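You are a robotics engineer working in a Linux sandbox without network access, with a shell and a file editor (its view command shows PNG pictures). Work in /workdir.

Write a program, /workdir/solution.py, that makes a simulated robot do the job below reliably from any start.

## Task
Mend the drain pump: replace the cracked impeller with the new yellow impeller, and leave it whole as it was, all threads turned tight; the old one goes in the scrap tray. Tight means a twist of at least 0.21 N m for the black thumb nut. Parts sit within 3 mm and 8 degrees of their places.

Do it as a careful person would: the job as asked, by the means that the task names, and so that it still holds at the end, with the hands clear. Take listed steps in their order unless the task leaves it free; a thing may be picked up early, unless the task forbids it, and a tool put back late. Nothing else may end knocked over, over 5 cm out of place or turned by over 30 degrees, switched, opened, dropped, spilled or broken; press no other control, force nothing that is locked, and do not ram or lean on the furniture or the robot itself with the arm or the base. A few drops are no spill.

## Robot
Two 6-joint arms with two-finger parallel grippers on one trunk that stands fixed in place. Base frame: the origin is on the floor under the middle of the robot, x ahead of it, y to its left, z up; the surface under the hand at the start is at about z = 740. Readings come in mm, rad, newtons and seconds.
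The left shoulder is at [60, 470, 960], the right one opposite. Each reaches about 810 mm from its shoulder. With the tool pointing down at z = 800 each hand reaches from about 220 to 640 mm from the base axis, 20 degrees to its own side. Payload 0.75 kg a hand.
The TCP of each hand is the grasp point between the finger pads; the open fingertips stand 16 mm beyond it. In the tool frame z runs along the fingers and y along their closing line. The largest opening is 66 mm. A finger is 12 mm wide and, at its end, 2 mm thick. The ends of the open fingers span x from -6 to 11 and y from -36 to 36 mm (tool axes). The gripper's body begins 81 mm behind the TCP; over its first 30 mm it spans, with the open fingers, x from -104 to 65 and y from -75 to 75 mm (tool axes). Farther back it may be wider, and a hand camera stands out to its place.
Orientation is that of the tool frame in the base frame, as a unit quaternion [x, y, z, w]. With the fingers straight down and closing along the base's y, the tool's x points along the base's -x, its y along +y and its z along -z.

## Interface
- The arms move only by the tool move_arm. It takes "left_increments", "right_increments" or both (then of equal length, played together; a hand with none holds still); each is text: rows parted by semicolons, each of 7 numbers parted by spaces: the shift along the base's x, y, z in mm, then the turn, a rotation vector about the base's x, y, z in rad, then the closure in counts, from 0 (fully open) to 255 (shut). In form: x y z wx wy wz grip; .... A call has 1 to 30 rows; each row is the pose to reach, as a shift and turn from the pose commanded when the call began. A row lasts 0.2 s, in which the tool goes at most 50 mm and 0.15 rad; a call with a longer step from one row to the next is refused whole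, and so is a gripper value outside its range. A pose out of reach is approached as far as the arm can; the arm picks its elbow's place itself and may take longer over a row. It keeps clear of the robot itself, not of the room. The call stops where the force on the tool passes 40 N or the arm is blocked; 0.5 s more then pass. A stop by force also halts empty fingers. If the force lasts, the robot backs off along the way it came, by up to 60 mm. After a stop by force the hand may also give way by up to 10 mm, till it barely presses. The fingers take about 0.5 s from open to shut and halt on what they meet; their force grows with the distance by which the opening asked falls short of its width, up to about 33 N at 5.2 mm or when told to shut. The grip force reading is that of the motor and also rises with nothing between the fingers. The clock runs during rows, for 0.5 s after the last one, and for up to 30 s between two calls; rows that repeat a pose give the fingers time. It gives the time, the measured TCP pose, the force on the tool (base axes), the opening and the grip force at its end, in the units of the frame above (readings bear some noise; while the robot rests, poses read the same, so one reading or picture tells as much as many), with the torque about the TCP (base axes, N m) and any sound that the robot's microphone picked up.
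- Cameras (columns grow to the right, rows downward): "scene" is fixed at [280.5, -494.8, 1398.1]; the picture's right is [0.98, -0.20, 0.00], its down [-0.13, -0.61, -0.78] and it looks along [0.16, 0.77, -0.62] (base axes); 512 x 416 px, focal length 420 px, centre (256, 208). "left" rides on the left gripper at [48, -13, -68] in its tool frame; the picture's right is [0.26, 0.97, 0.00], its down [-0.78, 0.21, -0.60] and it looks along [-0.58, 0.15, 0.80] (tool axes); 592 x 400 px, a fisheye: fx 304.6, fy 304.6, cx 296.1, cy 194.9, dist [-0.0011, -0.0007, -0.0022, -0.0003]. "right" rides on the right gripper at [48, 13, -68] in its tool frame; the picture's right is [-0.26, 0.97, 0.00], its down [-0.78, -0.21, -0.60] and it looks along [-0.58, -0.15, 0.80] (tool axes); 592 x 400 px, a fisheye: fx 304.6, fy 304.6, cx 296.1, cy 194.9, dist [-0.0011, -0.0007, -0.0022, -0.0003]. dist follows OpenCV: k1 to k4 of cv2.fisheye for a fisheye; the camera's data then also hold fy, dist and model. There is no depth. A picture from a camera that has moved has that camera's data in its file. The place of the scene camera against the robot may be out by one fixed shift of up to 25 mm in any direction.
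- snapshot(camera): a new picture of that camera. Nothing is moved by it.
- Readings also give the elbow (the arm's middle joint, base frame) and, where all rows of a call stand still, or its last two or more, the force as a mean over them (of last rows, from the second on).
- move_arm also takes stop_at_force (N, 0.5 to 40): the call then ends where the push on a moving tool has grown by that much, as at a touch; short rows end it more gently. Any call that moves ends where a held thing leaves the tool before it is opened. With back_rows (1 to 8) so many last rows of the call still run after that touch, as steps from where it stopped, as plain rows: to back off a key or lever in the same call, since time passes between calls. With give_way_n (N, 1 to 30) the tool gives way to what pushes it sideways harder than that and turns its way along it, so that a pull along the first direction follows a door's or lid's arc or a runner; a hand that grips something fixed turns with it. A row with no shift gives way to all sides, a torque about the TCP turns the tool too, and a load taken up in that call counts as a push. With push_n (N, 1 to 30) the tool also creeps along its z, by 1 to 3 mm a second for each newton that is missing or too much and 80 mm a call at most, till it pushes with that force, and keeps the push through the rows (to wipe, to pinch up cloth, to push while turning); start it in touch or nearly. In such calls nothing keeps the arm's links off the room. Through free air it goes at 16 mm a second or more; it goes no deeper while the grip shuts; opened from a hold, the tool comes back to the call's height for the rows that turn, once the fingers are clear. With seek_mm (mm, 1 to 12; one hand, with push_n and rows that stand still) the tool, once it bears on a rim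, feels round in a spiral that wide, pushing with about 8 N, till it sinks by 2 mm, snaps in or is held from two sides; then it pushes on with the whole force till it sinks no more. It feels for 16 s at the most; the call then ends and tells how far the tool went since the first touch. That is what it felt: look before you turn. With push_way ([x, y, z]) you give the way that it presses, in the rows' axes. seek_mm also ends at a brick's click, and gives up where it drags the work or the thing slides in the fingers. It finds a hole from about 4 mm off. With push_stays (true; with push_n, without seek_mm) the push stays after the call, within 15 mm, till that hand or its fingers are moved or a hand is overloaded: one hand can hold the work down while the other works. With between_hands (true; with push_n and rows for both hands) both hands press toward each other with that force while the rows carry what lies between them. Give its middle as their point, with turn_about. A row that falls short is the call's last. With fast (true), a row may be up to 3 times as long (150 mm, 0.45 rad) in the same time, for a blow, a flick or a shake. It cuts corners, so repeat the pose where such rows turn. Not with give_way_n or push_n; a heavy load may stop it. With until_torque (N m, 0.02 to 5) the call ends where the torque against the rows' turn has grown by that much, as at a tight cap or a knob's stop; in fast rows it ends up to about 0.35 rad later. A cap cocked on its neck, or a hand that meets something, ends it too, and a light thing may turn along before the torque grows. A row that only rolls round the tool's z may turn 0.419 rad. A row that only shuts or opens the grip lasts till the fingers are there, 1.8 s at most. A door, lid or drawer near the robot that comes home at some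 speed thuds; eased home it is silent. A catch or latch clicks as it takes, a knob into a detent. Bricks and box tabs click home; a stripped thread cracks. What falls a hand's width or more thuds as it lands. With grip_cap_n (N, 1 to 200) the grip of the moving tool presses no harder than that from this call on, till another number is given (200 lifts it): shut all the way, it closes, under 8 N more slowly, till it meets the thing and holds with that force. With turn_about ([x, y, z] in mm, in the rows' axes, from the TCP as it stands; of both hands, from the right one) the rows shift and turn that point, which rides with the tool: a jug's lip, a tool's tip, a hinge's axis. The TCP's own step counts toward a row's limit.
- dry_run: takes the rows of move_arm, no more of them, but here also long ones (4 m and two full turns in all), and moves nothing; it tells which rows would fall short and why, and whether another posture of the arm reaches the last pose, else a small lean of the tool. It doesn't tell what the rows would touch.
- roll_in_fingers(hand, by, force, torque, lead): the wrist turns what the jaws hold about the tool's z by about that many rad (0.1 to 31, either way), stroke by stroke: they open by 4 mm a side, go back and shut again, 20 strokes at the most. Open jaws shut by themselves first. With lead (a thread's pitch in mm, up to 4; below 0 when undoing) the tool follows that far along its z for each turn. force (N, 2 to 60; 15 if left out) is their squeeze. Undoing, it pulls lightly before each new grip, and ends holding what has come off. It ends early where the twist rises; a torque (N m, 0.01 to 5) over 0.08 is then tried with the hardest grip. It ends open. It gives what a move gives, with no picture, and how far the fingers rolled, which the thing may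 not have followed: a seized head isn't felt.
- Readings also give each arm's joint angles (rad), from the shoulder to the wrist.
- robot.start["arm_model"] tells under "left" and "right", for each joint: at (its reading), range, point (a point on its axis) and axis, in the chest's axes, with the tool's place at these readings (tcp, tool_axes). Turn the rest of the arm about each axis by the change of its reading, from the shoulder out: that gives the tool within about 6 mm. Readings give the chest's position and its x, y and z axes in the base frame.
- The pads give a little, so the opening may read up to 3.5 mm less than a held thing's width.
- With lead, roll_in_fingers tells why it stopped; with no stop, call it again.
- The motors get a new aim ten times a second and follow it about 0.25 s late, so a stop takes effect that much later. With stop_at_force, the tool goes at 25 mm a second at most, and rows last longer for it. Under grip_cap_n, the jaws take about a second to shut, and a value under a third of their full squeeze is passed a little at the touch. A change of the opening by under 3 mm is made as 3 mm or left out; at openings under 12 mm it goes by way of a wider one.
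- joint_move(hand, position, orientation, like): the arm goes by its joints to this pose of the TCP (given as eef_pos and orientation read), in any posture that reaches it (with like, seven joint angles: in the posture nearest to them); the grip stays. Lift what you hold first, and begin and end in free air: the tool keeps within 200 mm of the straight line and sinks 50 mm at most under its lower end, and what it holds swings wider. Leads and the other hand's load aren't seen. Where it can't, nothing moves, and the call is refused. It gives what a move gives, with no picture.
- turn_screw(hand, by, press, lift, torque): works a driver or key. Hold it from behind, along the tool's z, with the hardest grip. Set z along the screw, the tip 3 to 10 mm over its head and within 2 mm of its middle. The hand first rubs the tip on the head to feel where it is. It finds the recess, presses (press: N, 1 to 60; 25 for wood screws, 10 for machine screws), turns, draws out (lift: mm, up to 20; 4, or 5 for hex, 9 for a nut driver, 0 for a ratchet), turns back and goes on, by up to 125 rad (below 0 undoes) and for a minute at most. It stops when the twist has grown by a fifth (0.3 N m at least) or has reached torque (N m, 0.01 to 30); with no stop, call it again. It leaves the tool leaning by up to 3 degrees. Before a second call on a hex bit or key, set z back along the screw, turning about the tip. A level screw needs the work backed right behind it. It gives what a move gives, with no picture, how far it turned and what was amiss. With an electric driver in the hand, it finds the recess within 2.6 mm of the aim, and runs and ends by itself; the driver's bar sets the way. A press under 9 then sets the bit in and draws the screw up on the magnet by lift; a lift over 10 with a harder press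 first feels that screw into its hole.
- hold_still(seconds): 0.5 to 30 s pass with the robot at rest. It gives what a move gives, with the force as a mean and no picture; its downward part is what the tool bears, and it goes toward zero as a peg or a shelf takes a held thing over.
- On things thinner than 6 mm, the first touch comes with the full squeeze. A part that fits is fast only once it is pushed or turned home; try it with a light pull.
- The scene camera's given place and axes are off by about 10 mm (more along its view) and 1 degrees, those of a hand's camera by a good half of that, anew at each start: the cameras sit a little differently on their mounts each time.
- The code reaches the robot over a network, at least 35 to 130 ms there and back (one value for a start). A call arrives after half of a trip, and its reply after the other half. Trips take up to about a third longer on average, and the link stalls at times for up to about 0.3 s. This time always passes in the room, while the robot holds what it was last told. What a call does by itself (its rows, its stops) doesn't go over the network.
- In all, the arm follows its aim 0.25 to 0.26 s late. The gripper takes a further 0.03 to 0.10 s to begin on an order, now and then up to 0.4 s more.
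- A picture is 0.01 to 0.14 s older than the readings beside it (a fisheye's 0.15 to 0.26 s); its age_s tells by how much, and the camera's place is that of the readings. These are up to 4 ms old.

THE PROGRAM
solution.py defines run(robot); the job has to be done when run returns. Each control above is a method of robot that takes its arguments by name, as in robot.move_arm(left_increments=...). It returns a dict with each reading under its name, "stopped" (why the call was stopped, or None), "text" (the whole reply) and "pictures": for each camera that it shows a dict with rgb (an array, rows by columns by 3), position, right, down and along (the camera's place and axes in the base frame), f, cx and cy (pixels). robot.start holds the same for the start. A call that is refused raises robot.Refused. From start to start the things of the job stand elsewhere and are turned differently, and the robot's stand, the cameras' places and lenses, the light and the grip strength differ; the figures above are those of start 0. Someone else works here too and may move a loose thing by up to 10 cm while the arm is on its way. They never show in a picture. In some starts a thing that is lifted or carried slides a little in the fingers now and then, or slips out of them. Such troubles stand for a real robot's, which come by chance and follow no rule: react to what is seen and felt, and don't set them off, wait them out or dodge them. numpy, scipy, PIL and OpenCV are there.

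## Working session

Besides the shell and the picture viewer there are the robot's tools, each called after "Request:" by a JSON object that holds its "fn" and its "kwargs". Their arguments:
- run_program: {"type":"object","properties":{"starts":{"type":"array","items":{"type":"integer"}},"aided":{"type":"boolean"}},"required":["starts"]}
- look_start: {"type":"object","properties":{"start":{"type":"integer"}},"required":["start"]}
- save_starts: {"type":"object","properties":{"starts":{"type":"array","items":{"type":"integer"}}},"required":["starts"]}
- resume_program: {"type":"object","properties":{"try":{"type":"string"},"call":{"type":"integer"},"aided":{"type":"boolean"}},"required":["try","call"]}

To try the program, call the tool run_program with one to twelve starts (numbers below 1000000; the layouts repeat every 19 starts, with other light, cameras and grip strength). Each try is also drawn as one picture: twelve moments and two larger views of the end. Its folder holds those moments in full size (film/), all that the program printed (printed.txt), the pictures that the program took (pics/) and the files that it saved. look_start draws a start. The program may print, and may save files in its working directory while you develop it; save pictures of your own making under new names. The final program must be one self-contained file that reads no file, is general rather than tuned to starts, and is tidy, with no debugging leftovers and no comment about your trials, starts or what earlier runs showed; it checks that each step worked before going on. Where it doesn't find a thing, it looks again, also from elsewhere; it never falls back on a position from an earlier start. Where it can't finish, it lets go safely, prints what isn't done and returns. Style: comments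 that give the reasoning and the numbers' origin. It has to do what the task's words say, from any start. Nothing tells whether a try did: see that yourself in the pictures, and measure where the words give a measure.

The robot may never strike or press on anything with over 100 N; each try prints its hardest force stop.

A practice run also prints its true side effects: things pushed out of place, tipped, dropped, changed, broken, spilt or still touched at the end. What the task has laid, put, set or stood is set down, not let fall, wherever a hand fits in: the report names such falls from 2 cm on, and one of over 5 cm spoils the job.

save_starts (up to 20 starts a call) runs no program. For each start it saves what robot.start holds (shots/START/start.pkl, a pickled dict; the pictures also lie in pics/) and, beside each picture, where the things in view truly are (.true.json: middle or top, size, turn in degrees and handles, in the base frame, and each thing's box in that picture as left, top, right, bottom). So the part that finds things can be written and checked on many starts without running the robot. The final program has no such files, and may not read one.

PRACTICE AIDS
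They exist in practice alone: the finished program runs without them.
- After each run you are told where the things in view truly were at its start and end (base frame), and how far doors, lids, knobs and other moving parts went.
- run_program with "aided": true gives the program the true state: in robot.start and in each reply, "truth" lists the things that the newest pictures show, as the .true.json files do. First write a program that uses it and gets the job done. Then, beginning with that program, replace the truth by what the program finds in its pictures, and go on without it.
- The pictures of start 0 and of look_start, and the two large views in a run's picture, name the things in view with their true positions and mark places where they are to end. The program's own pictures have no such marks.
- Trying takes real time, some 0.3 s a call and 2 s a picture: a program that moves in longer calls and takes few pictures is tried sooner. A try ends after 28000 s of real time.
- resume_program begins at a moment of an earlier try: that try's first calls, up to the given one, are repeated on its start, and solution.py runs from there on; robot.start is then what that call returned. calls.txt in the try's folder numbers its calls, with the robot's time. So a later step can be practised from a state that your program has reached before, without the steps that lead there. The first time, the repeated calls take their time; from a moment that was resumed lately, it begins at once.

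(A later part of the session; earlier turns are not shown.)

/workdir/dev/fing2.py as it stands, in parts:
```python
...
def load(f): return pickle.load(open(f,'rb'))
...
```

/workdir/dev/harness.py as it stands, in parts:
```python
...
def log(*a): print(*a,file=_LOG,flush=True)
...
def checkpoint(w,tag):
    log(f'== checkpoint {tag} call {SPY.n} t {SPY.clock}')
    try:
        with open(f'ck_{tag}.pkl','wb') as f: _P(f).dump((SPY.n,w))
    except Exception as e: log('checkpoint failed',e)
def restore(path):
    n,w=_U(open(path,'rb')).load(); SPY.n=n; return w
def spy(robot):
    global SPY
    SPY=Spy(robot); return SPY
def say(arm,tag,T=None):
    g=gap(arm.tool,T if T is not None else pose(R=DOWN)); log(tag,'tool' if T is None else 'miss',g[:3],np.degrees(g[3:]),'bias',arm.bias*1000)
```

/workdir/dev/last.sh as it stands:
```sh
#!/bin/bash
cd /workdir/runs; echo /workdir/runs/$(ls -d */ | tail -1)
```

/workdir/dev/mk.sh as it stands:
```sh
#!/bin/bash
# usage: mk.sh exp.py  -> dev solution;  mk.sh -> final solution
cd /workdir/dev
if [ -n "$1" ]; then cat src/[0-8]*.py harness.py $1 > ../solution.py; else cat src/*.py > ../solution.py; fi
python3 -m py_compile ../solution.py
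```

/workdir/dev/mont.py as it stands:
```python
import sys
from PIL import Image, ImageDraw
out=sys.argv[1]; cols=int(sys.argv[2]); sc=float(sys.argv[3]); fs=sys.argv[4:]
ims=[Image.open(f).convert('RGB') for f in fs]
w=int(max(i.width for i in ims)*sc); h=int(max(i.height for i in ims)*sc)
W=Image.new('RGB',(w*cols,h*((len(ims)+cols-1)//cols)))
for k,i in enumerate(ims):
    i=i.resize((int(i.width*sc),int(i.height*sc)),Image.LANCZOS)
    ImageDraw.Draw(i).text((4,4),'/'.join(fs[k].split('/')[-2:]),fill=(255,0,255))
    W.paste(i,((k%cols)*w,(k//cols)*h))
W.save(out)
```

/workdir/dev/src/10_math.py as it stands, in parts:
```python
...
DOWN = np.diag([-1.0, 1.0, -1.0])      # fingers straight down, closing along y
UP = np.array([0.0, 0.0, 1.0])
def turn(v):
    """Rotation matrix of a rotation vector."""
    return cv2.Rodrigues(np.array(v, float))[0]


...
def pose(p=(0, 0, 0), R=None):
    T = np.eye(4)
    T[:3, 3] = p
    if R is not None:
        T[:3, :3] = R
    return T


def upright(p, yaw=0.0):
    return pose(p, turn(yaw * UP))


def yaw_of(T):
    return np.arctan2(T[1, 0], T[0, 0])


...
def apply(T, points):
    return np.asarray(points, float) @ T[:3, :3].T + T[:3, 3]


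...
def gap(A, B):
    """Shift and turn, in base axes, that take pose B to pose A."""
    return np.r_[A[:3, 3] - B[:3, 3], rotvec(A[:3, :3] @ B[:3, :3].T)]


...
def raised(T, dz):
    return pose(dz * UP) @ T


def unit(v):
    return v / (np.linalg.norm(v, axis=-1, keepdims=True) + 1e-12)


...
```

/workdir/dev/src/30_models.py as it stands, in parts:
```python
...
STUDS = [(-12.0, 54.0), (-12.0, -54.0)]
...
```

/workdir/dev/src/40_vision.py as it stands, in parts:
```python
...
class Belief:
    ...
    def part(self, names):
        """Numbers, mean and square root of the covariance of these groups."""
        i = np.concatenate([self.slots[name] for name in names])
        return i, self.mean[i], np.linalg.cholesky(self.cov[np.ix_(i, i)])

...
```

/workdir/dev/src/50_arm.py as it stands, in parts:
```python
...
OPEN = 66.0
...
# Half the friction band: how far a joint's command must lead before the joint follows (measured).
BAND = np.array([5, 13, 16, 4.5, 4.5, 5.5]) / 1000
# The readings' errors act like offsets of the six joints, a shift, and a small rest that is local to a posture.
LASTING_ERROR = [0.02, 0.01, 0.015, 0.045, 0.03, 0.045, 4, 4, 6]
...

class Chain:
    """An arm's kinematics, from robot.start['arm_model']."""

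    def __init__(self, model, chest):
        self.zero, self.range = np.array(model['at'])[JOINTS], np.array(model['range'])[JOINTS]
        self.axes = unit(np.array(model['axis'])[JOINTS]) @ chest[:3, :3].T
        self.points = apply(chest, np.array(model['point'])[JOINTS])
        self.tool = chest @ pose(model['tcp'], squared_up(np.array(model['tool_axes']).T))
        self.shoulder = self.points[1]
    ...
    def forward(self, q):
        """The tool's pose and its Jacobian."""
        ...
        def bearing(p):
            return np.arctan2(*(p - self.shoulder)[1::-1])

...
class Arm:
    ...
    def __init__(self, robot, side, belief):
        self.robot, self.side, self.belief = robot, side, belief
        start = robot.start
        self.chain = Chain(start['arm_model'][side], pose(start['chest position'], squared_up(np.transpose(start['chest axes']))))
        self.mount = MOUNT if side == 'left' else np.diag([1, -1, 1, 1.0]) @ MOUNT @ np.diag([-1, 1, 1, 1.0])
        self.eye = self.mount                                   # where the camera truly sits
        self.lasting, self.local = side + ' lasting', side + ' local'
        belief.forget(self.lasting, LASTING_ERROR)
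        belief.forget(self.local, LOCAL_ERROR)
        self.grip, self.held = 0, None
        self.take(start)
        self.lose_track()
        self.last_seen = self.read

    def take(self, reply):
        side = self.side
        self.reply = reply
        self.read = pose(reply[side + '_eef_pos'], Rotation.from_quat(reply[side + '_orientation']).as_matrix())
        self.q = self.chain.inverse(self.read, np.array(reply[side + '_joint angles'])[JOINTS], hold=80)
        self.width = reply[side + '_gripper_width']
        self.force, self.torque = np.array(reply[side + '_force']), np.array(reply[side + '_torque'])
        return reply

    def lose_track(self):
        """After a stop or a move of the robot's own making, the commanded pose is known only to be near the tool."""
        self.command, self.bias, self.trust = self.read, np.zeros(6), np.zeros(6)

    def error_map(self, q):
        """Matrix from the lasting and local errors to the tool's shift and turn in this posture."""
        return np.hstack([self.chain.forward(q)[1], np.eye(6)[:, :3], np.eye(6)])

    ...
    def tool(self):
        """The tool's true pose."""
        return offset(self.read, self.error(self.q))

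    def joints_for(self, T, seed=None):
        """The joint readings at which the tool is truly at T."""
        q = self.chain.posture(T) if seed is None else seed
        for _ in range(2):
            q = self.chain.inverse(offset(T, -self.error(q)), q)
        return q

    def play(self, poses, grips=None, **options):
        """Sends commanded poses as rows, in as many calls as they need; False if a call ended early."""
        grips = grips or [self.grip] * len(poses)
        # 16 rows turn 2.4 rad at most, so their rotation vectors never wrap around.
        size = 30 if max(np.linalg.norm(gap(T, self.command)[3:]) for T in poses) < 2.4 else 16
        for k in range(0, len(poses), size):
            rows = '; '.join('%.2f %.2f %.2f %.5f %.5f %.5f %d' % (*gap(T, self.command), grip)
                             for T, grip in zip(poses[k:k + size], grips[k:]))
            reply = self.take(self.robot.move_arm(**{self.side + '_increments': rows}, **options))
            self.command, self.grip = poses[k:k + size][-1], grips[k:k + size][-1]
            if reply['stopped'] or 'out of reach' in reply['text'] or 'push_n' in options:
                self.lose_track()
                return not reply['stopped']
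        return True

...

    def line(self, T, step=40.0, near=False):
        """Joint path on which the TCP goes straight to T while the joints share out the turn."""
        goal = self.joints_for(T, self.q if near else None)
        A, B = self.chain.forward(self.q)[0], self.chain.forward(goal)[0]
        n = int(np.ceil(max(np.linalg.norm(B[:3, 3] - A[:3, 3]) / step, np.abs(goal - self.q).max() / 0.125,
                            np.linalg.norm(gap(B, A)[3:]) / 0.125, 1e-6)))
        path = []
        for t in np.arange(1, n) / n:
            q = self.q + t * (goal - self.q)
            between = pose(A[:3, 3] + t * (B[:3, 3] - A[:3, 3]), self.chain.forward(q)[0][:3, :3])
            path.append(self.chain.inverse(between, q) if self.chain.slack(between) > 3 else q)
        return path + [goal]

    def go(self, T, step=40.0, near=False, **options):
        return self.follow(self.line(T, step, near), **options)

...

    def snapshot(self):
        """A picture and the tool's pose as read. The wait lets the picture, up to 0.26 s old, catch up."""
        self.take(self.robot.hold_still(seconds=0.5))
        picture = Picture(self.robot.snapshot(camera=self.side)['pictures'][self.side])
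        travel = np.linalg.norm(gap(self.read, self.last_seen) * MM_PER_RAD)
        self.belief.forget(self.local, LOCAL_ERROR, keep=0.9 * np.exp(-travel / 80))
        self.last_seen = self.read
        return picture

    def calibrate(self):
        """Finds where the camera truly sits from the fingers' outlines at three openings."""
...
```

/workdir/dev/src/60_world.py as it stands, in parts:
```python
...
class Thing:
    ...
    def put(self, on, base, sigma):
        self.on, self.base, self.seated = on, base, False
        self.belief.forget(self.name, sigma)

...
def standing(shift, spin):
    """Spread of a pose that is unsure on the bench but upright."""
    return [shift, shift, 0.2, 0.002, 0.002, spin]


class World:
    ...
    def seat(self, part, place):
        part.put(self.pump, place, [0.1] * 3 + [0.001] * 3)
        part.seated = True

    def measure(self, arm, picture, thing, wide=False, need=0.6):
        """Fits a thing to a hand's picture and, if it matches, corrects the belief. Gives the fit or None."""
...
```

```bash
cd /workdir/dev; python3 - <<'E'
import pickle,numpy as np
from scipy.spatial.transform import Rotation as R
np.set_printoptions(precision=1,suppress=True)
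for s in range(0,19,2):
    st=pickle.load(open(f'../shots/{s}/start.pkl','rb'))
    print(s,[R.from_matrix(R.from_quat(st[k+'_orientation']).as_matrix()@np.diag([-1,1,-1.])).as_rotvec()*1000 for k in('left','right')])
s=open('src/50_arm.py').read()
a=s.index("    def lose_track(self):"); b=s.index("    def error_map")
s=s[:a]+'''    def sync(self):
        """Rows count from the commanded pose, which no reading gives. A move by joints sets it to a known one."""
        self.aim = self.q + self.bias
        T = self.chain.forward(self.aim)[0]
        self.take(self.robot.joint_move(hand=self.side, position=T[:3, 3].tolist(),
                                        orientation=Rotation.from_matrix(T[:3, :3]).as_quat().tolist()))
        self.synced = True

'''+s[b:]
s=s.replace('''        self.take(start)
        self.lose_track()
''','''        self.take(start)
        self.aim, self.bias, self.synced = self.q, np.zeros(6), False
''')
a=s.index("    def play(self"); b=s.index("    def line(self")
s=s[:a]+'''    def play(self, aims, grip=None):
        """Commands these joint angles, one row each, in as many calls as they need; False if a call ended early."""
        self.grip = self.grip if grip is None else grip
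        while len(aims):
            start = self.chain.forward(self.aim)[0]
            # A call's rotation vectors must stay short of half a turn, where they wrap around.
            gaps = [gap(self.chain.forward(aim)[0], start) for aim in aims[:30]]
            n = next((k for k, g in enumerate(gaps) if k and np.linalg.norm(g[3:]) > 3.0), len(gaps))
            rows = '; '.join('%.2f %.2f %.2f %.5f %.5f %.5f %d' % (*g, self.grip) for g in gaps[:n])
            reply = self.take(self.robot.move_arm(**{self.side + '_increments': rows}))
            if reply['stopped'] or 'out of reach' in reply['text']:
                self.aim, self.synced = self.q, False
                return False
            self.aim, aims = aims[n - 1], aims[n:]
        return True

    def sweep(self, aims, rest=0):
        """Like play, with rows put in where a step would be longer than a row may be."""
        rows = [self.aim]
        for aim in aims:
            step = gap(self.chain.forward(aim)[0], self.chain.forward(rows[-1])[0])
            n = int(np.ceil(max(np.linalg.norm(step[:3]) / 46, np.linalg.norm(step[3:]) / 0.14, abs(aim - rows[-1])[5] / 1.5, 1e-6)))
            rows += list(np.linspace(rows[-1], aim, n + 1)[1:])
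        return self.play(rows[1:] + rows[-1:] * rest)

    def follow(self, path, rest=0):
        """Takes the joints along a path, leading each by its friction band in the way that it goes."""
        start, aims = self.q, []
        lead, way, anchor = np.clip(self.aim - self.q - self.bias, -BAND - 0.008, BAND + 0.008), np.zeros(6), self.q
        for q in path:
            moving = np.abs(q - anchor) > 0.004
            way, anchor = np.where(moving, np.sign(q - anchor), way), np.where(moving, q, anchor)
            aims.append(q + self.bias + np.where(way, way * BAND, lead))
        if not self.sweep(aims, rest):
            return False
        # A joint that has come a good way rests at the edge of its band; what is left over is sag.
        sure = way * (self.q - start) > 0.012
        self.bias = self.bias + np.where(sure, 0.6 * (self.aim - self.q - self.bias - way * BAND), 0)
        return True

    def correct(self, step):
        """A small change of the joints. The command is added to, so a joint that sticks is soon pulled along."""
        lead, way = self.aim - self.q - self.bias, np.sign(step) * (np.abs(step) > 0.003)
        slack = np.maximum(0.6 * BAND - way * lead, 0)
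        return self.sweep([self.aim + 0.8 * step + way * slack], rest=1)

'''+s[b:]
a=s.index("    def go(self"); b=s.index("    def snapshot(self")
s=s[:a]+'''    def go(self, T, step=40.0, near=False):
        return self.follow(self.line(T, step, near))

    def settle(self, T, point=(0, 0, 0), within=0.7, height=1.5, twist=0.02, tries=10):
        """Corrects till this point of the tool is in its place; the wrist, with the least friction, does the finest part."""
        for _ in range(tries):
            miss = apply(T, point) - apply(self.tool, point)
            spin = gap(T, self.tool)[3:]
            posed = abs(miss[2]) < height and np.linalg.norm(spin[:2]) < 0.02
            if posed and abs(spin[2]) < twist and np.linalg.norm(miss[:2]) < within:
                return True
            if posed and np.linalg.norm(miss[:2]) < 2.5:
                J = self.chain.forward(self.q)[1][:, 3:]
                J = np.vstack([(J[:3] + np.cross(J[3:].T, T[:3, :3] @ point).T)[:2], J[5]])
                step = np.r_[0, 0, 0, np.linalg.solve(J, np.r_[miss[:2], spin[2]])]
            else:
                step = self.joints_for(T, self.q) - self.q
            if not self.correct(step):
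                return False
        return False

    def jaws(self, opening):
        """Opens or shuts the jaws to this width without moving the arm."""
        self.play([self.aim] * 2, int(round(255 * (1 - opening / OPEN))))

    def roll(self, angle, step=0.4):
        """Turns the last joint alone to this angle."""
        aim = np.r_[self.aim[:5], angle]
        return self.play(np.linspace(self.aim, aim, int(abs(angle - self.aim[5]) / step) + 2)[1:])

'''+s[b:]
s=s.replace("BAND = np.array([5, 13, 16, 4.5, 4.5, 5.5]) / 1000","BAND = np.array([4.5, 13, 8, 2, 1, 4]) / 1000")
open('src/50_arm.py','w').write(s)
E
cat > e3.py <<'E'
def run(robot):
    robot=spy(robot)
    T={t['name']:t for t in robot.start['truth']}
    w=World(robot); L,R=w.left,w.right
    w.pump.put(None,upright(np.r_[np.array(T['pump housing']['centre'][:2])-[16,0],740]),standing(10,0.05))
    w.seat(w.housing,pose([0,0,78]))
    for n,s in zip(w.nuts,STUDS): w.seat(n,pose([*s,108]))
    def lag(a,tag): log(tag,'lag',(a.aim-a.q)*1000,'bias',a.bias*1000)
    R.sync(); lag(R,'sync'); L.sync(); lag(L,'sync')
    R.go(pose([300,-330,1000],DOWN)); lag(R,'go')
    L.go(pose([330,440,980],DOWN)); lag(L,'go')
    for a in (-2.9,-1.5,0,1.5,2.9,0):
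        L.roll(a); lag(L,'roll'); log(L.q*1000)
    log(L.calibrate(),gap(L.eye,L.mount))
    P=w.pump.pose
    for d,Rm in (([-40,20,200],DOWN),([-20,60,170],turn([0,0,-0.7])@DOWN),([-70,0,170],turn([0,-0.25,0])@DOWN)):
        G=P@pose(d,Rm); L.go(G); say(L,'go',G); w.measure(L,L.snapshot(),w.pump,True)
    log('err',np.degrees(w.belief['left lasting'][:6]),w.belief['left lasting'][6:])
    L.jaws(42)
    G=w.nuts[0].pose@pose([0,0,18+25],DOWN)
    L.go(G); say(L,'go',G); L.roll(-2.9); say(L,'roll',G); w.measure(L,L.snapshot(),w.pump)
    Rm=turn(UP*(yaw_of(L.tool)-np.pi))@DOWN
    G=pose(w.nuts[0].pose[:3,3]+[0,0,18+25],Rm)
    log(L.settle(G)); say(L,'settle',G)
    G=pose(w.nuts[0].pose[:3,3]+[0,0,23],Rm)
    L.go(G,step=8,near=True); say(L,'go',G); w.measure(L,L.snapshot(),w.pump); say(L,'seen',G)
    G=pose(w.nuts[0].pose[:3,3]+[0,0,23],Rm)
    log(L.settle(G)); say(L,'settle',G); lag(L,'')
    checkpoint(w,'a')
    L.jaws(0); say(L,'shut',G); w.measure(L,L.snapshot(),w.pump); say(L,'seen',G)
    for a in (-2.88,-2.86,-2.84,-2.82,-2.8,-2.77,-2.74,-2.7,-2.6,-2,-1,0,1,2,2.9):
        L.roll(a); say(L,'roll',G); lag(L,'')
    L.snapshot(); log([t for t in robot.truth if 'nut' in t['name']])
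    for i in range(2):
        L.jaws(38); L.roll(-2.9); say(L,'back',G); L.jaws(0); L.roll(2.9); say(L,'turned',G); lag(L,''); L.snapshot(); log([t for t in robot.truth if 'nut' in t['name']])
    checkpoint(w,'b')
E
./mk.sh e3.py
```

```text
0 [array([ 8., 18., -2.]), array([-22.,  12.,  10.])]
2 [array([10., 18.,  0.]), array([-18.,  10.,   8.])]
4 [array([ 8., 20., -2.]), array([-20.,  14.,  10.])]
6 [array([14., 14., -4.]), array([-20.,  14.,   8.])]
8 [array([10., 16., -4.]), array([-22.,  16.,   8.])]
10 [array([16., 14., -2.]), array([-22.,  10.,   6.])]
12 [array([16., 16., -4.]), array([-20.,  14.,   8.])]
14 [array([12., 16., -2.]), array([-20.,  18.,   6.])]
16 [array([12., 18.,  0.]), array([-20.,  14.,   6.])]
18 [array([16., 12., -2.]), array([-20.,  14.,   4.])]
```

Request:
{"fn": "run_program", "kwargs": {"starts": [4], "aided": true}}

```text
start 4: the program ran to its end; ended at 102 s after 92 calls; force stops 0; side effects: drain nut0 is still touched; picture: runs/009_start4/film.png
truly, at the start (base frame, mm): yellow impeller middle [367.0, 51.0, 754.0], turned 63.0 degrees; pump housing middle [506.0, 200.0, 846.0], turned -90.0 degrees; black thumb nut middle [478.0, 254.0, 856.0], turned -90.0 degrees; black thumb nut middle [478.0, 146.0, 856.0], turned -90.0 degrees; drain scrap top [428.0, -159.0, 744.0], turned -90.0 degrees; scrap tray middle [428.0, -159.0, 755.0], turned -90.0 degrees
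truly, at the end (base frame, mm): yellow impeller middle [367.0, 51.0, 754.0], turned 63.0 degrees; pump housing middle [506.0, 200.0, 846.0], turned -90.0 degrees; black thumb nut middle [478.0, 254.0, 859.0], turned -179.0 degrees; black thumb nut middle [478.0, 146.0, 856.0], turned -90.0 degrees; cracked impeller middle [490.0, 200.0, 836.0], turned -90.0 degrees; drain scrap top [428.0, -159.0, 744.0], turned -90.0 degrees; pump leaflet middle [802.0, 220.0, 873.0], turned -77.0 degrees; scrap tray middle [428.0, -159.0, 755.0], turned -90.0 degrees
```

```bash
cd /workdir; cat $(dev/last.sh)/log.txt | cut -c1-330
```

```text
  #1 0.8 joint_move r {'hand': 'right', 'position': [350.14214181530707, -25.43081081915837, 1019.4218119029283], 'orientation': [-0.005052618192673081, 0.9999112802287433, -0.010087058734811166, -0.007081946539975565]} p[349.5, -25.8, 1013.7] w66.1 g0.2 F[-0.4, 0.2, 1.0] T[-0.04, 0.05, -0.01]  
sync lag [-0.57 -6.21 -8.51 -0.11  0.44 -0.52] bias [0. 0. 0. 0. 0. 0.]
  #2 1.6 joint_move l {'hand': 'left', 'position': [368.7073021248732, 332.4758881456218, 1099.801875623409], 'orientation': [0.0009343852022434271, 0.9999416197666751, 0.003969425536917994, -0.010006380144629514]} p[369.0, 332.6, 1098.0] w66.1 g0.1 F[1.8, -1.3, 3.8] T[0.02, 0.09, -0.01]  
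sync lag [ 0.8  -4.28 -1.19 -0.26 -0.84 -1.06] bias [0. 0. 0. 0. 0. 0.]
  #3 4.7 move_arm r  p[298.5, -330.7, 995.9] w66.1 g0.0 F[4.1, 4.1, 1.1] T[0.0, 0.06, -0.1]  
go lag [ -4.14 -19.72   0.26  -1.24  -0.01  -3.22] bias [ 0.22 -4.03 -4.64  0.    0.59  0.47]
  #4 6.3 move_arm l  p[328.1, 441.8, 977.7] w66.1 g0.1 F[4.8, -1.1, 1.6] T[0.06, 0.02, 0.08]  
go lag [  0.84 -17.57   4.12   0.33  -6.37  -2.97] bias [ 3.2  -2.74 -2.33  0.   -3.22  0.62]
  #5 8.2 move_arm l  p[326.3, 442.0, 976.7] w66.1 g0.0 F[2.3, -0.9, -0.1] T[-0.04, 0.01, 0.08]  
  #6 9.0 move_arm l  p[326.7, 441.5, 976.7] w66.1 g0.0 F[3.0, -0.4, 0.2] T[-0.02, 0.07, 0.04]  
roll lag [  0.15 -12.28  -4.2   -0.32  -0.16 -11.92] bias [ 3.2  -2.74 -2.33  0.   -3.22  0.62]
[  106.46  -247.88  2119.83     0.11  1281.22 -2888.08]
  #7 10.4 move_arm l  p[327.3, 441.8, 976.9] w66.1 g0.1 F[2.7, 0.4, 0.2] T[-0.05, -0.07, -0.07]  
roll lag [  0.09 -12.59  -3.31   1.44   0.88   7.  ] bias [ 3.2  -2.74 -2.33  0.   -3.22  0.62]
[  106.51  -247.57  2118.94    -1.66  1280.18 -1507.  ]
  #8 11.8 move_arm l  p[327.0, 442.0, 976.4] w66.1 g0.1 F[4.5, 0.3, -0.4] T[-0.02, -0.05, -0.08]  
roll lag [  0.3  -12.59  -5.02   1.59   1.65   8.04] bias [ 3.2  -2.74 -2.33  0.   -3.22  0.62]
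[ 106.3  -247.57 2120.65   -1.81 1279.41   -8.04]
  #9 13.2 move_arm l  p[326.9, 442.0, 976.4] w66.1 g0.0 F[3.2, -1.4, -0.3] T[-0.01, -0.05, -0.08]  
roll lag [  0.27 -12.77  -4.88   1.68   1.28   7.46] bias [ 3.2  -2.74 -2.33  0.   -3.22  0.62]
[ 106.34 -247.38 2120.51   -1.89 1279.78 1492.54]
  #10 14.5 move_arm l  p[326.8, 442.0, 976.4] w66.1 g0.0 F[4.0, 0.4, 0.5] T[-0.01, -0.04, -0.11]  
roll lag [ -0.05 -12.4   -5.2    2.42   1.49   9.85] bias [ 3.2  -2.74 -2.33  0.   -3.22  0.62]
[ 106.66 -247.76 2120.84   -2.63 1279.57 2890.15]
  #11 16.7 move_arm l  p[327.0, 442.0, 976.4] w66.1 g0.1 F[4.4, -0.5, -0.1] T[-0.02, 0.02, 0.12]  
roll lag [  0.73 -12.59  -5.01   1.2    1.64 -13.15] bias [ 3.2  -2.74 -2.33  0.   -3.22  0.62]
[ 105.87 -247.56 2120.64   -1.42 1279.42   13.15]
  #12 18.1 move_arm l  p[327.0, 442.0, 976.4] w20.3 g0.1 F[3.4, -0.4, 0.4] T[0.0, -0.02, 0.1]  
  #15 20.4 move_arm l  p[327.0, 442.0, 976.4] w41.5 g0.2 F[4.1, -0.6, 0.7] T[-0.05, -0.06, 0.01]  
  #18 22.7 move_arm l  p[327.0, 442.0, 976.4] w66.1 g0.0 F[3.4, 0.5, -0.2] T[-0.01, 0.0, 0.01]  
    fit/0020_001 share 0.97 n 529 surprise 2.6
True [ 2.74 -8.96 -3.97  0.   -0.01  0.01]
  #21 26.1 move_arm l  p[446.1, 219.0, 928.6] w66.1 g0.0 F[-6.8, 4.4, -1.6] T[0.0, -0.07, -0.07]  
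go miss [ -3.9  -1.  -11.4] [ 0.69  1.26 -0.57] bias [ -0.17 -13.25  -9.29   0.    -0.56   3.55]
    fit/0023_002 share 0.98 n 322 surprise 1.4
    meas pump change [-5.58  8.09 -0.07] [-1.81 -1.39 -2.7 ] at [487.29 196.68 740.  ] [ 0.01 -0.01  1.99]
  #24 29.5 move_arm l  p[472.6, 264.8, 907.6] w66.1 g0.1 F[7.6, -4.4, -0.3] T[0.03, 0.05, 0.12]  
go miss [-0.49  0.05 -2.13] [0.12 0.01 0.21] bias [ -0.91 -13.25 -12.67   1.18   3.15   0.16]
    fit/0026_003 share 0.94 n 283 surprise 1.4
    meas pump change [-2.67  0.54 -0.44] [ 0.03 -0.07 -0.03] at [487.82 196.94 740.  ] [ 0.02 -0.01 -0.05]
  #27 33.4 move_arm l  p[423.1, 200.3, 911.1] w66.1 g0.2 F[6.3, -6.3, -0.7] T[0.03, 0.09, -0.03]  
go miss [ 0.03 -0.31 -0.14] [ 0.09  0.37 -0.18] bias [ -0.2  -15.43  -8.91  -2.32  -1.44   5.17]
    fit/0029_004 share 0.87 n 281 surprise 1.3
    meas pump change [0.1  0.33 0.54] [ 0.   -0.11 -0.03] at [488.27 196.81 740.  ] [ 0.03 -0.05 -0.17]
err [-0.44  0.2   0.03  2.3  -0.06 -3.88] [0.28 0.51 2.37]
  #30 36.0 move_arm l  p[423.1, 200.5, 911.5] w42.0 g0.1 F[6.6, -5.0, -1.7] T[-0.08, 0.03, -0.06]  
  #31 37.2 move_arm l  p[477.9, 255.9, 887.5] w42.0 g0.1 F[-6.9, 5.0, -0.9] T[0.03, -0.04, 0.06]  
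go miss [-0.1   2.41 -2.97] [0.19 0.14 0.55] bias [  2.02 -16.82 -12.99  -1.23   1.78   1.13]
  #32 39.2 move_arm l  p[480.0, 254.6, 887.8] w42.0 g0.0 F[-3.2, 1.0, 0.6] T[0.07, 0.04, 0.07]  
  #33 40.2 move_arm l  p[479.4, 254.9, 887.8] w42.0 g0.1 F[-4.6, 2.5, 0.5] T[0.12, 0.04, 0.03]  
roll miss [ 1.4   1.41 -2.67] [  0.33  -0.24 163.31] bias [  2.02 -16.82 -12.99  -1.23   1.78   1.13]
    fit/0035_005 share 0.89 n 325 surprise 1.6
    meas pump change [ 0.72  0.27 -0.67] [-0.1  -0.01 -0.  ] at [488.67 196.64 740.  ] [ 0.04 -0.06 -0.28]
  #36 42.4 move_arm l  p[478.0, 255.0, 887.8] w42.0 g0.0 F[2.0, -1.4, -2.6] T[0.02, 0.06, 0.07]  
  #37 43.4 move_arm l  p[478.4, 254.3, 889.4] w42.0 g0.0 F[1.5, -0.2, -3.1] T[0.01, -0.09, -0.08]  
  #38 44.4 move_arm l  p[479.2, 254.0, 891.3] w42.0 g0.0 F[-1.1, 0.3, -4.6] T[0.01, -0.07, -0.1]  
  #39 45.3 move_arm l  p[479.7, 253.0, 891.5] w42.0 g0.1 F[2.9, -0.8, -2.1] T[0.1, 0.0, -0.01]  
  #40 46.3 move_arm l  p[479.4, 253.2, 892.8] w42.0 g0.0 F[5.8, -2.4, -1.6] T[-0.01, -0.06, -0.02]  
  #41 47.3 move_arm l  p[480.1, 253.9, 893.2] w42.0 g0.1 F[5.2, -2.5, -1.9] T[-0.13, -0.01, -0.04]  
  #42 48.3 move_arm l  p[479.9, 253.4, 893.2] w42.0 g0.1 F[7.3, -3.2, -0.9] T[0.0, 0.09, -0.05]  
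  #43 49.3 move_arm l  p[479.3, 252.4, 891.5] w42.0 g0.0 F[7.8, -3.8, -0.2] T[0.0, 0.1, -0.04]  
  #44 50.2 move_arm l  p[478.4, 253.5, 890.7] w42.0 g0.0 F[6.9, -3.7, -0.3] T[-0.06, -0.06, 0.07]  
True
settle miss [-0.51  0.24 -0.63] [0.17 0.04 0.1 ] bias [  2.02 -16.82 -12.99  -1.23   1.78   1.13]
  #45 51.4 move_arm l  p[479.3, 252.2, 870.9] w42.0 g0.0 F[0.4, -0.3, 2.4] T[0.05, 0.04, 0.05]  
go miss [ 0.37 -0.85 -0.42] [ 0.08 -0.08 -0.01] bias [  2.02 -18.24 -11.46  -1.23   2.04   1.13]
    fit/0047_006 share 0.83 n 321 surprise 0.8
    meas pump change [-0.22 -0.19 -0.03] [-0.02 -0.03  0.  ] at [488.67 196.7  740.  ] [ 0.04 -0.06 -0.26]
seen miss [ 0.63 -1.11 -0.35] [ 0.08 -0.12  0.01] bias [  2.02 -18.24 -11.46  -1.23   2.04   1.13]
  #48 53.6 move_arm l  p[478.1, 253.1, 870.0] w42.0 g0.1 F[-1.9, 0.6, 1.5] T[-0.05, -0.07, 0.09]  
  #49 54.6 move_arm l  p[478.9, 254.1, 869.5] w42.0 g0.1 F[3.2, -0.4, 3.0] T[0.01, 0.13, -0.02]  
  #50 55.6 move_arm l  p[477.8, 253.8, 868.8] w42.0 g0.0 F[3.9, -2.3, -0.9] T[0.03, -0.06, -0.09]  
  #51 56.6 move_arm l  p[478.2, 252.3, 870.3] w42.0 g0.2 F[5.8, -4.2, -1.6] T[0.05, 0.02, -0.07]  
  #52 57.6 move_arm l  p[478.5, 253.0, 870.4] w42.0 g0.0 F[5.2, -2.8, -2.3] T[-0.07, 0.01, 0.04]  
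True
settle miss [-0.27 -0.35 -0.87] [ 0.34  0.08 -0.01] bias [  2.02 -18.24 -11.46  -1.23   2.04   1.13]
 lag [ -2.05 -32.45  -1.86  -1.84  -2.92  -0.33] bias [  2.02 -18.24 -11.46  -1.23   2.04   1.13]
== checkpoint a call 52 t 57.6
  #53 59.3 move_arm l  p[478.6, 253.1, 870.4] w26.1 g32.9 F[7.6, -4.4, 0.1] T[-0.23, 0.23, 0.0]  
shut miss [-0.16 -0.24 -0.86] [ 0.2  -0.13  0.02] bias [  2.02 -18.24 -11.46  -1.23   2.04   1.13]
    fit/0055_007 share 0.87 n 317 surprise 0.7
    meas pump change [-0.1   0.13 -0.09] [-0.01 -0.02  0.02] at [488.74 196.66 740.  ] [ 0.04 -0.06 -0.25]
seen miss [ 0.01 -0.17 -0.92] [ 0.19 -0.14  0.04] bias [  2.02 -18.24 -11.46  -1.23   2.04   1.13]
  #56 61.3 move_arm l  p[478.6, 253.1, 870.4] w26.1 g32.7 F[6.9, -3.3, 0.0] T[-0.37, 0.17, -0.14]  
roll miss [ 0.02 -0.17 -0.91] [ 0.08 -0.13  0.27] bias [  2.02 -18.24 -11.46  -1.23   2.04   1.13]
 lag [ -0.92 -30.09  -5.69  -4.06   2.89   6.86] bias [  2.02 -18.24 -11.46  -1.23   2.04   1.13]
  #57 62.0 move_arm l  p[478.6, 253.0, 870.4] w26.1 g33.2 F[6.3, -3.1, -0.4] T[-0.25, 0.11, -0.28]  
roll miss [ 0.01 -0.27 -0.93] [ 0.2  -0.12  1.3 ] bias [  2.02 -18.24 -11.46  -1.23   2.04   1.13]
 lag [ -2.01 -30.55  -5.01  -1.72   1.92   6.88] bias [  2.02 -18.24 -11.46  -1.23   2.04   1.13]
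  #58 62.8 move_arm l  p[478.5, 253.1, 870.4] w26.1 g32.6 F[7.8, -3.2, 0.4] T[-0.02, 0.2, -0.33]  
roll miss [-0.09 -0.16 -0.93] [ 0.2  -0.23  1.99] bias [  2.02 -18.24 -11.46  -1.23   2.04   1.13]
 lag [ -2.22 -29.28  -7.21  -0.9    4.3   14.27] bias [  2.02 -18.24 -11.46  -1.23   2.04   1.13]
  #59 63.6 move_arm l  p[478.5, 253.1, 870.5] w26.1 g32.9 F[3.2, -1.4, -0.4] T[0.13, -0.18, -0.27]  
roll miss [-0.09 -0.15 -0.84] [ 0.2  -0.33  3.03] bias [  2.02 -18.24 -11.46  -1.23   2.04   1.13]
 lag [ -2.42 -28.63  -7.92  -0.21   5.39  15.58] bias [  2.02 -18.24 -11.46  -1.23   2.04   1.13]
  #60 64.4 move_arm l  p[478.4, 253.1, 870.5] w26.1 g33.1 F[1.2, -0.6, -0.8] T[0.09, -0.18, -0.34]  
roll miss [-0.19 -0.16 -0.83] [ 0.22 -0.2   3.95] bias [  2.02 -18.24 -11.46  -1.23   2.04   1.13]
 lag [ -2.36 -29.15  -7.12  -0.76   3.58  19.63] bias [  2.02 -18.24 -11.46  -1.23   2.04   1.13]
  #61 65.1 move_arm l  p[478.5, 253.1, 870.5] w26.1 g32.9 F[5.1, -2.2, 0.8] T[0.11, 0.1, -0.25]  
roll miss [-0.09 -0.16 -0.84] [ 0.22 -0.29  5.92] bias [  2.02 -18.24 -11.46  -1.23   2.04   1.13]
 lag [ -2.4  -28.96  -7.39  -0.21   4.5   15.45] bias [  2.02 -18.24 -11.46  -1.23   2.04   1.13]
  #62 65.9 move_arm l  p[478.5, 253.1, 870.5] w26.1 g32.9 F[3.2, -2.1, -0.3] T[0.19, -0.12, -0.24]  
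roll miss [-0.1  -0.16 -0.84] [ 0.24 -0.26  7.64] bias [  2.02 -18.24 -11.46  -1.23   2.04   1.13]
 lag [ -2.37 -29.16  -7.08  -0.22   3.97  15.58] bias [  2.02 -18.24 -11.46  -1.23   2.04   1.13]
  #63 66.7 move_arm l  p[478.5, 253.1, 870.5] w26.1 g32.9 F[5.1, -2.3, -0.6] T[-0.12, 0.19, -0.22]  
roll miss [-0.09 -0.16 -0.83] [ 0.15 -0.22  9.93] bias [  2.02 -18.24 -11.46  -1.23   2.04   1.13]
 lag [ -1.99 -29.12  -7.12  -1.41   4.06  16.01] bias [  2.02 -18.24 -11.46  -1.23   2.04   1.13]
  #64 67.6 move_arm l  p[478.5, 253.1, 870.5] w26.1 g32.7 F[4.6, -2.7, -0.5] T[0.18, 0.0, -0.13]  
roll miss [-0.1  -0.16 -0.84] [ 0.21 -0.26 15.66] bias [  2.02 -18.24 -11.46  -1.23   2.04   1.13]
 lag [ -2.41 -29.19  -7.04  -0.26   3.86  15.07] bias [  2.02 -18.24 -11.46  -1.23   2.04   1.13]
  #65 68.6 move_arm l  p[478.4, 253.2, 870.6] w26.1 g33.3 F[1.1, -1.1, -0.4] T[0.1, 0.06, -0.09]  
roll miss [-0.19 -0.07 -0.73] [ 0.04 -0.28 50.28] bias [  2.02 -18.24 -11.46  -1.23   2.04   1.13]
 lag [ -2.07 -28.71  -7.38  -1.04   3.6   11.61] bias [  2.02 -18.24 -11.46  -1.23   2.04   1.13]
  #66 69.8 move_arm l  p[478.4, 253.1, 870.6] w26.1 g33.5 F[5.1, -1.9, -0.2] T[0.06, 0.25, -0.12]  
roll miss [-0.2  -0.16 -0.74] [ -0.12  -0.39 107.21] bias [  2.02 -18.24 -11.46  -1.23   2.04   1.13]
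 lag [ -2.81 -28.84  -7.22   0.21   3.31  16.54] bias [  2.02 -18.24 -11.46  -1.23   2.04   1.13]
  #67 71.0 move_arm l  p[478.4, 253.1, 870.8] w26.1 g33.5 F[3.8, -1.9, 0.1] T[-0.16, 0.08, -0.11]  
roll miss [-0.2  -0.17 -0.54] [ -0.4   -0.43 164.95] bias [  2.02 -18.24 -11.46  -1.23   2.04   1.13]
 lag [ -2.92 -28.67  -6.85   0.31   2.54   8.91] bias [  2.02 -18.24 -11.46  -1.23   2.04   1.13]
  #68 72.2 move_arm l  p[478.4, 253.1, 870.9] w26.1 g32.9 F[2.5, -1.8, 0.2] T[0.23, -0.01, -0.12]  
roll miss [-0.19 -0.17 -0.44] [   0.49    0.18 -138.18] bias [  2.02 -18.24 -11.46  -1.23   2.04   1.13]
 lag [ -2.7  -28.56  -6.67  -0.37   2.42  17.04] bias [  2.02 -18.24 -11.46  -1.23   2.04   1.13]
  #69 73.3 move_arm l  p[478.4, 253.2, 871.0] w26.1 g32.6 F[3.9, -2.4, 1.5] T[0.18, 0.35, -0.1]  
roll miss [-0.19 -0.07 -0.34] [  0.41  -0.02 -80.66] bias [  2.02 -18.24 -11.46  -1.23   2.04   1.13]
 lag [ -2.43 -28.39  -6.6   -0.57   2.25  13.22] bias [  2.02 -18.24 -11.46  -1.23   2.04   1.13]
  #70 74.5 move_arm l  p[478.5, 253.3, 871.1] w26.1 g33.2 F[3.8, -2.2, 0.1] T[-0.06, 0.24, -0.06]  
roll miss [-0.09  0.03 -0.23] [  0.25  -0.16 -29.19] bias [  2.02 -18.24 -11.46  -1.23   2.04   1.13]
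 lag [ -1.83 -28.17  -6.6   -1.27   2.46  15.66] bias [  2.02 -18.24 -11.46  -1.23   2.04   1.13]
[{'name': 'black thumb nut', 'centre': [478.0, 254.0, 857.0], 'size': [28.0, 28.0, 17.0], 'yaw': -120.0, 'tilt': 0, 'foot_top_z': [849.0, 866.0]}, {'name': 'black thumb nut', 'centre': [478.0, 146.0, 856.0], 'size': [28.0, 28.0, 17.0], 'yaw': -90.0, 'tilt': 0, 'foot_top_z': [848.0, 865.0]}]
  #73 76.8 move_arm l  p[477.8, 253.7, 871.1] w38.0 g0.0 F[4.1, -1.5, -2.2] T[0.1, 0.05, -0.08]  
  #74 78.8 move_arm l  p[478.1, 253.2, 871.1] w38.0 g0.1 F[1.7, -2.0, -2.2] T[-0.03, -0.08, 0.13]  
  #75 80.8 move_arm l  p[478.0, 253.6, 871.1] w38.0 g0.0 F[2.1, -1.0, -2.0] T[0.0, -0.11, 0.06]  
  #76 81.6 move_arm l  p[478.2, 253.6, 871.1] w38.0 g0.2 F[2.7, -1.4, -1.9] T[0.01, -0.03, 0.03]  
back miss [-0.27  0.36  0.01] [ 0.26 -0.23  0.02] bias [  2.02 -18.24 -11.46  -1.23   2.04   1.13]
  #77 82.7 move_arm l  p[478.1, 253.3, 871.0] w26.1 g33.0 F[6.3, -3.9, -0.3] T[-0.08, 0.18, -0.02]  
  #78 84.7 move_arm l  p[478.5, 252.8, 871.5] w26.1 g33.3 F[8.8, -4.3, -0.2] T[0.07, 0.25, -0.15]  
  #79 86.7 move_arm l  p[478.2, 253.4, 871.7] w26.1 g32.8 F[2.8, -1.4, -0.3] T[0.09, 0.15, -0.11]  
  #80 87.5 move_arm l  p[478.1, 253.4, 871.7] w26.1 g33.4 F[0.6, -0.5, 0.8] T[-0.06, 0.14, -0.1]  
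turned miss [-0.36  0.15  0.63] [  0.2   -0.13 -29.1 ] bias [  2.02 -18.24 -11.46  -1.23   2.04   1.13]
 lag [ -1.95 -26.29  -7.61  -1.39   1.4   13.76] bias [  2.02 -18.24 -11.46  -1.23   2.04   1.13]
[{'name': 'black thumb nut', 'centre': [478.0, 254.0, 858.0], 'size': [28.0, 28.0, 17.0], 'yaw': -149.0, 'tilt': 0, 'foot_top_z': [850.0, 867.0]}, {'name': 'black thumb nut', 'centre': [478.0, 146.0, 856.0], 'size': [28.0, 28.0, 17.0], 'yaw': -90.0, 'tilt': 0, 'foot_top_z': [848.0, 865.0]}]
  #83 89.8 move_arm l  p[477.6, 254.0, 871.7] w38.0 g0.0 F[0.9, -1.7, -1.8] T[-0.01, -0.08, 0.05]  
  #84 91.8 move_arm l  p[478.8, 253.7, 872.0] w38.0 g0.0 F[2.3, -1.2, -1.2] T[-0.06, -0.01, 0.13]  
  #85 93.8 move_arm l  p[477.4, 254.3, 871.7] w38.0 g0.1 F[0.9, 0.6, -1.4] T[0.07, 0.0, 0.07]  
  #86 94.6 move_arm l  p[478.0, 254.2, 871.8] w38.0 g0.0 F[1.6, -0.5, -2.1] T[-0.02, -0.11, 0.06]  
back miss [-0.48  0.95  0.71] [ 0.38 -0.12  0.14] bias [  2.02 -18.24 -11.46  -1.23   2.04   1.13]
  #87 95.8 move_arm l  p[477.5, 253.3, 871.7] w26.1 g32.8 F[5.3, -2.4, 0.1] T[-0.14, 0.19, 0.03]  
  #88 97.7 move_arm l  p[479.1, 252.5, 872.0] w26.1 g33.3 F[4.7, -1.9, -0.4] T[-0.01, 0.12, -0.07]  
  #89 99.7 move_arm l  p[478.1, 254.1, 872.4] w26.1 g33.2 F[4.6, -2.3, -0.1] T[0.06, 0.26, -0.14]  
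  #90 100.5 move_arm l  p[477.9, 253.9, 872.4] w26.1 g33.4 F[3.3, -1.4, 1.0] T[-0.08, 0.26, -0.11]  
turned miss [-0.57  0.64  1.33] [  0.33  -0.03 -29.1 ] bias [  2.02 -18.24 -11.46  -1.23   2.04   1.13]
 lag [ -1.82 -25.19  -6.94   0.13  -2.43  13.42] bias [  2.02 -18.24 -11.46  -1.23   2.04   1.13]
[{'name': 'black thumb nut', 'centre': [478.0, 254.0, 859.0], 'size': [28.0, 28.0, 17.0], 'yaw': -179.0, 'tilt': 0, 'foot_top_z': [851.0, 868.0]}, {'name': 'black thumb nut', 'centre': [478.0, 146.0, 856.0], 'size': [28.0, 28.0, 17.0], 'yaw': -90.0, 'tilt': 0, 'foot_top_z': [848.0, 865.0]}]
== checkpoint b call 92 t 101.6
```

```bash
cd /workdir/dev; python3 - <<'E'
s=open('src/50_arm.py').read()
a=s.index("    def play(self"); b=s.index("    def sweep(self")
s=s[:a]+'''    def play(self, aims, grips=None):
        """Commands these joint angles, one row each, in as many calls as they need; False if a call ended early."""
        grips = grips or [self.grip] * len(aims)
        for k in range(0, len(aims), 30):
            start, rows = self.chain.forward(self.aim)[0], [np.zeros(7)]
            for aim, grip in zip(aims[k:k + 30], grips[k:]):
                row = np.r_[gap(self.chain.forward(aim)[0], start), grip]
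                if np.linalg.norm(row[3:6] - rows[-1][3:6]) > 3:   # past half a turn the rotation vector flips over
                    row[3:6] -= 2 * np.pi * unit(row[3:6])
                rows.append(row)
            text = '; '.join('%.2f %.2f %.2f %.5f %.5f %.5f %d' % tuple(row) for row in rows[1:])
            reply = self.take(self.robot.move_arm(**{self.side + '_increments': text}))
            self.aim, self.grip = aim, grip
            if reply['stopped'] or 'out of reach' in reply['text']:
                self.aim, self.synced = self.q, False
                return False
        return True

'''+s[b:]
a=s.index("    def jaws(self"); b=s.index("    def snapshot(self")
s=s[:a]+'''    def bearing(self, force, q=None):
        """The command with which the arm, held at q, pushes up (or, below zero, down) with this force."""
        q = self.q if q is None else q
        return q + self.bias + self.chain.forward(q)[1][2] * (force + np.sign(force) * DRAG) / STIFFNESS

    def jaws(self, opening):
        """Opens or shuts the jaws to this width without moving the arm."""
        return self.play([self.aim] * 2, [counts(opening)] * 2)

    def roll(self, angle, step=0.4):
        """Turns the last joint alone to this angle."""
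        aim = np.r_[self.aim[:5], angle]
        return self.play(np.linspace(self.aim, aim, int(abs(angle - self.aim[5]) / step) + 2)[1:])

'''+s[b:]
s=s.replace('''# The readings' errors''','''STIFFNESS = np.array([120, 120, 120, 20, 20, 20]) * 1000.0      # N mm per rad that a joint lags (measured)
DRAG = 3.4                              # N: that friction, as felt at the tool going up or down
# The readings' errors''')
s=s.replace('''class Chain:''','''def counts(opening):
    return int(round(255 * (1 - opening / OPEN)))


class Chain:''')
open('src/50_arm.py','w').write(s)
E
cat > e4.py <<'E'
def tr(name): return [(t['centre'],t['yaw'],t['tilt'],t['foot_top_z']) for t in SPY.truth if name in t['name']]
def lag(a,tag): log(tag,'lag',(a.aim-a.q)*1000,'bias',a.bias*1000)
def unscrew(w,L):
    for i in range(20):
        if L.width<30:
            z=L.tool[2,3]
            if L.q[5]>2:
                L.sweep([L.bearing(0)]); L.jaws(38)
        if L.q[5]>-2: L.roll(-2.9)
        L.jaws(0); z=L.tool[2,3]; L.sweep([L.bearing(3)]); L.roll(2.9); log('rise',i,L.tool[2,3]-z); 
        if L.tool[2,3]-z>3.5: break
def run(robot):
    robot=spy(robot); w=restore('/workdir/runs/009_start4/ck_b.pkl'); L,R=w.left,w.right
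    unscrew(w,L)
    L.snapshot(); log(tr('nut'))
    L.go(raised(L.tool,25),step=8,near=True); L.snapshot(); log(tr('nut'))
    checkpoint(w,'c')
    robot.snapshot(camera='scene')
E
./mk.sh e4.py; tail -3 ../runs/009_start4/calls.txt
```

```text
90 100.5 s move_arm
91 101.6 s hold_still
92 101.6 s snapshot
```

Request:
{"fn": "resume_program", "kwargs": {"try": "009_start4", "call": 92, "aided": true}}

```text
start 4: the program ran to its end; ended at 150 s after 30 calls; force stops 0; side effects: drain nut0 is still touched; picture: runs/010_start4/film.png
truly, at the start (base frame, mm): yellow impeller middle [367.0, 51.0, 754.0], turned 63.0 degrees; pump housing middle [506.0, 200.0, 846.0], turned -90.0 degrees; black thumb nut middle [478.0, 254.0, 856.0], turned -90.0 degrees; black thumb nut middle [478.0, 146.0, 856.0], turned -90.0 degrees; drain scrap top [428.0, -159.0, 744.0], turned -90.0 degrees; scrap tray middle [428.0, -159.0, 755.0], turned -90.0 degrees
truly, at the end (base frame, mm): yellow impeller middle [367.0, 51.0, 754.0], turned 63.0 degrees; pump housing middle [506.0, 200.0, 846.0], turned -90.0 degrees; black thumb nut middle [483.0, 252.0, 896.0], turned 60.0 degrees; black thumb nut middle [478.0, 146.0, 856.0], turned -90.0 degrees; cracked impeller middle [490.0, 200.0, 836.0], turned -90.0 degrees; drain scrap top [428.0, -159.0, 744.0], turned -90.0 degrees; pump leaflet middle [802.0, 220.0, 873.0], turned -77.0 degrees; scrap tray middle [428.0, -159.0, 755.0], turned -90.0 degrees
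```

```bash
cd /workdir; d=$(dev/last.sh); echo $d; cat $d/log.txt | cut -c1-230; ls $d/pics
```

```text
/workdir/runs/010_start4/
  #93 102.4 move_arm l  p[477.8, 253.7, 872.5] w26.1 g32.8 F[-0.3, 1.3, -0.4] T[-0.05, -0.01, -0.03]  
  #94 103.6 move_arm l  p[477.8, 254.0, 872.5] w38.3 g0.1 F[-0.2, 1.0, -1.2] T[-0.09, -0.02, -0.07]  
  #95 107.2 move_arm l  p[477.6, 254.1, 872.5] w38.3 g0.0 F[-1.9, 1.2, -0.6] T[-0.01, -0.1, 0.01]  
  #96 108.5 move_arm l  p[477.0, 253.7, 872.5] w26.1 g33.0 F[-4.7, 2.7, -1.0] T[-0.21, 0.09, 0.03]  
  #97 109.3 move_arm l  p[476.9, 253.7, 872.6] w26.1 g32.6 F[-2.5, 1.1, -8.8] T[-0.06, -0.06, -0.09]  
  #98 112.8 move_arm l  p[477.6, 253.9, 874.1] w26.1 g33.0 F[-1.2, -0.5, -7.9] T[-0.07, 0.29, -0.13]  
rise 0 1.5784322631056966
  #99 113.6 move_arm l  p[477.6, 253.9, 874.1] w26.1 g33.2 F[-2.3, 2.5, -2.1] T[-0.13, 0.13, -0.05]  
  #100 114.6 move_arm l  p[477.3, 254.3, 874.1] w38.3 g0.0 F[-2.4, 1.7, -1.1] T[-0.07, -0.07, -0.05]  
  #101 118.2 move_arm l  p[477.2, 254.4, 874.1] w38.3 g0.0 F[-0.8, 0.8, -0.3] T[0.08, 0.02, 0.01]  
  #102 119.4 move_arm l  p[476.7, 253.7, 873.8] w26.4 g32.5 F[-2.5, 2.3, 0.8] T[-0.16, 0.01, 0.14]  
  #103 120.1 move_arm l  p[476.7, 253.6, 873.9] w26.4 g32.7 F[-3.2, 1.8, -9.5] T[-0.12, 0.0, -0.04]  
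  #104 123.7 move_arm l  p[477.5, 254.3, 875.5] w26.1 g32.9 F[2.7, -0.1, -4.8] T[-0.07, 0.27, -0.11]  
rise 1 1.6875144285335182
  #105 124.5 move_arm l  p[477.5, 254.4, 875.5] w26.1 g33.7 F[-2.1, 1.0, -0.3] T[-0.21, 0.02, 0.09]  
  #106 125.7 move_arm l  p[477.1, 254.8, 875.6] w38.3 g0.1 F[-4.5, 1.0, -1.9] T[-0.1, -0.04, 0.11]  
  #107 129.3 move_arm l  p[476.5, 255.1, 875.6] w38.3 g0.1 F[-2.9, 2.7, -1.1] T[-0.05, -0.06, 0.05]  
  #108 130.4 move_arm l  p[475.9, 254.0, 875.4] w26.4 g33.3 F[-1.7, 1.1, 0.3] T[0.03, 0.02, 0.09]  
  #109 131.2 move_arm l  p[475.8, 254.0, 875.5] w26.4 g32.7 F[0.8, -1.0, -8.2] T[-0.05, -0.02, -0.06]  
  #110 134.8 move_arm l  p[477.1, 254.7, 877.4] w26.1 g32.7 F[2.5, -1.3, -4.9] T[0.0, 0.21, -0.13]  
rise 2 1.9639492105341105
  #111 135.6 move_arm l  p[477.0, 254.7, 877.4] w26.1 g32.7 F[-1.6, 1.0, -0.3] T[-0.23, 0.11, 0.06]  
  #112 136.8 move_arm l  p[477.0, 255.0, 877.4] w38.3 g0.1 F[-1.4, 0.5, -0.8] T[-0.04, -0.03, 0.06]  
  #113 140.3 move_arm l  p[477.4, 255.8, 877.4] w38.3 g0.0 F[1.0, 0.0, -0.4] T[-0.02, 0.08, 0.11]  
  #114 141.5 move_arm l  p[476.5, 253.6, 877.5] w26.4 g33.1 F[-2.0, 2.4, 0.0] T[-0.17, -0.01, 0.04]  
  #115 142.3 move_arm l  p[476.4, 253.6, 877.6] w26.1 g33.3 F[-2.6, 2.0, -11.1] T[-0.24, -0.04, -0.04]  
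  #116 145.9 move_arm l  p[481.4, 252.6, 887.0] w26.1 g32.7 F[2.4, -0.4, -2.5] T[0.04, 0.06, -0.07]  
rise 3 9.444468375454562
[([482.0, 253.0, 871.0], 60.0, 3, [862.0, 880.0]), ([478.0, 146.0, 856.0], -90.0, 0, [848.0, 865.0])]
  #119 148.4 move_arm l  p[482.0, 252.9, 912.4] w26.1 g33.0 F[-0.1, -0.2, -3.9] T[-0.05, -0.05, -0.02]  
[([483.0, 252.0, 896.0], 60.0, 3, [887.0, 906.0]), ([478.0, 146.0, 856.0], -90.0, 0, [848.0, 865.0])]
== checkpoint c call 121 t 149.5
111_left.json
111_left.png
143_left.json
143_left.png
146_left.json
146_left.png
147_scene.json
147_scene.png
```

```bash
cd /workdir/runs/010_start4; python3 /workdir/dev/mont.py /tmp/m.png 2 1.5 pics/143_left.png pics/146_left.png
```

```text
(no output)
```

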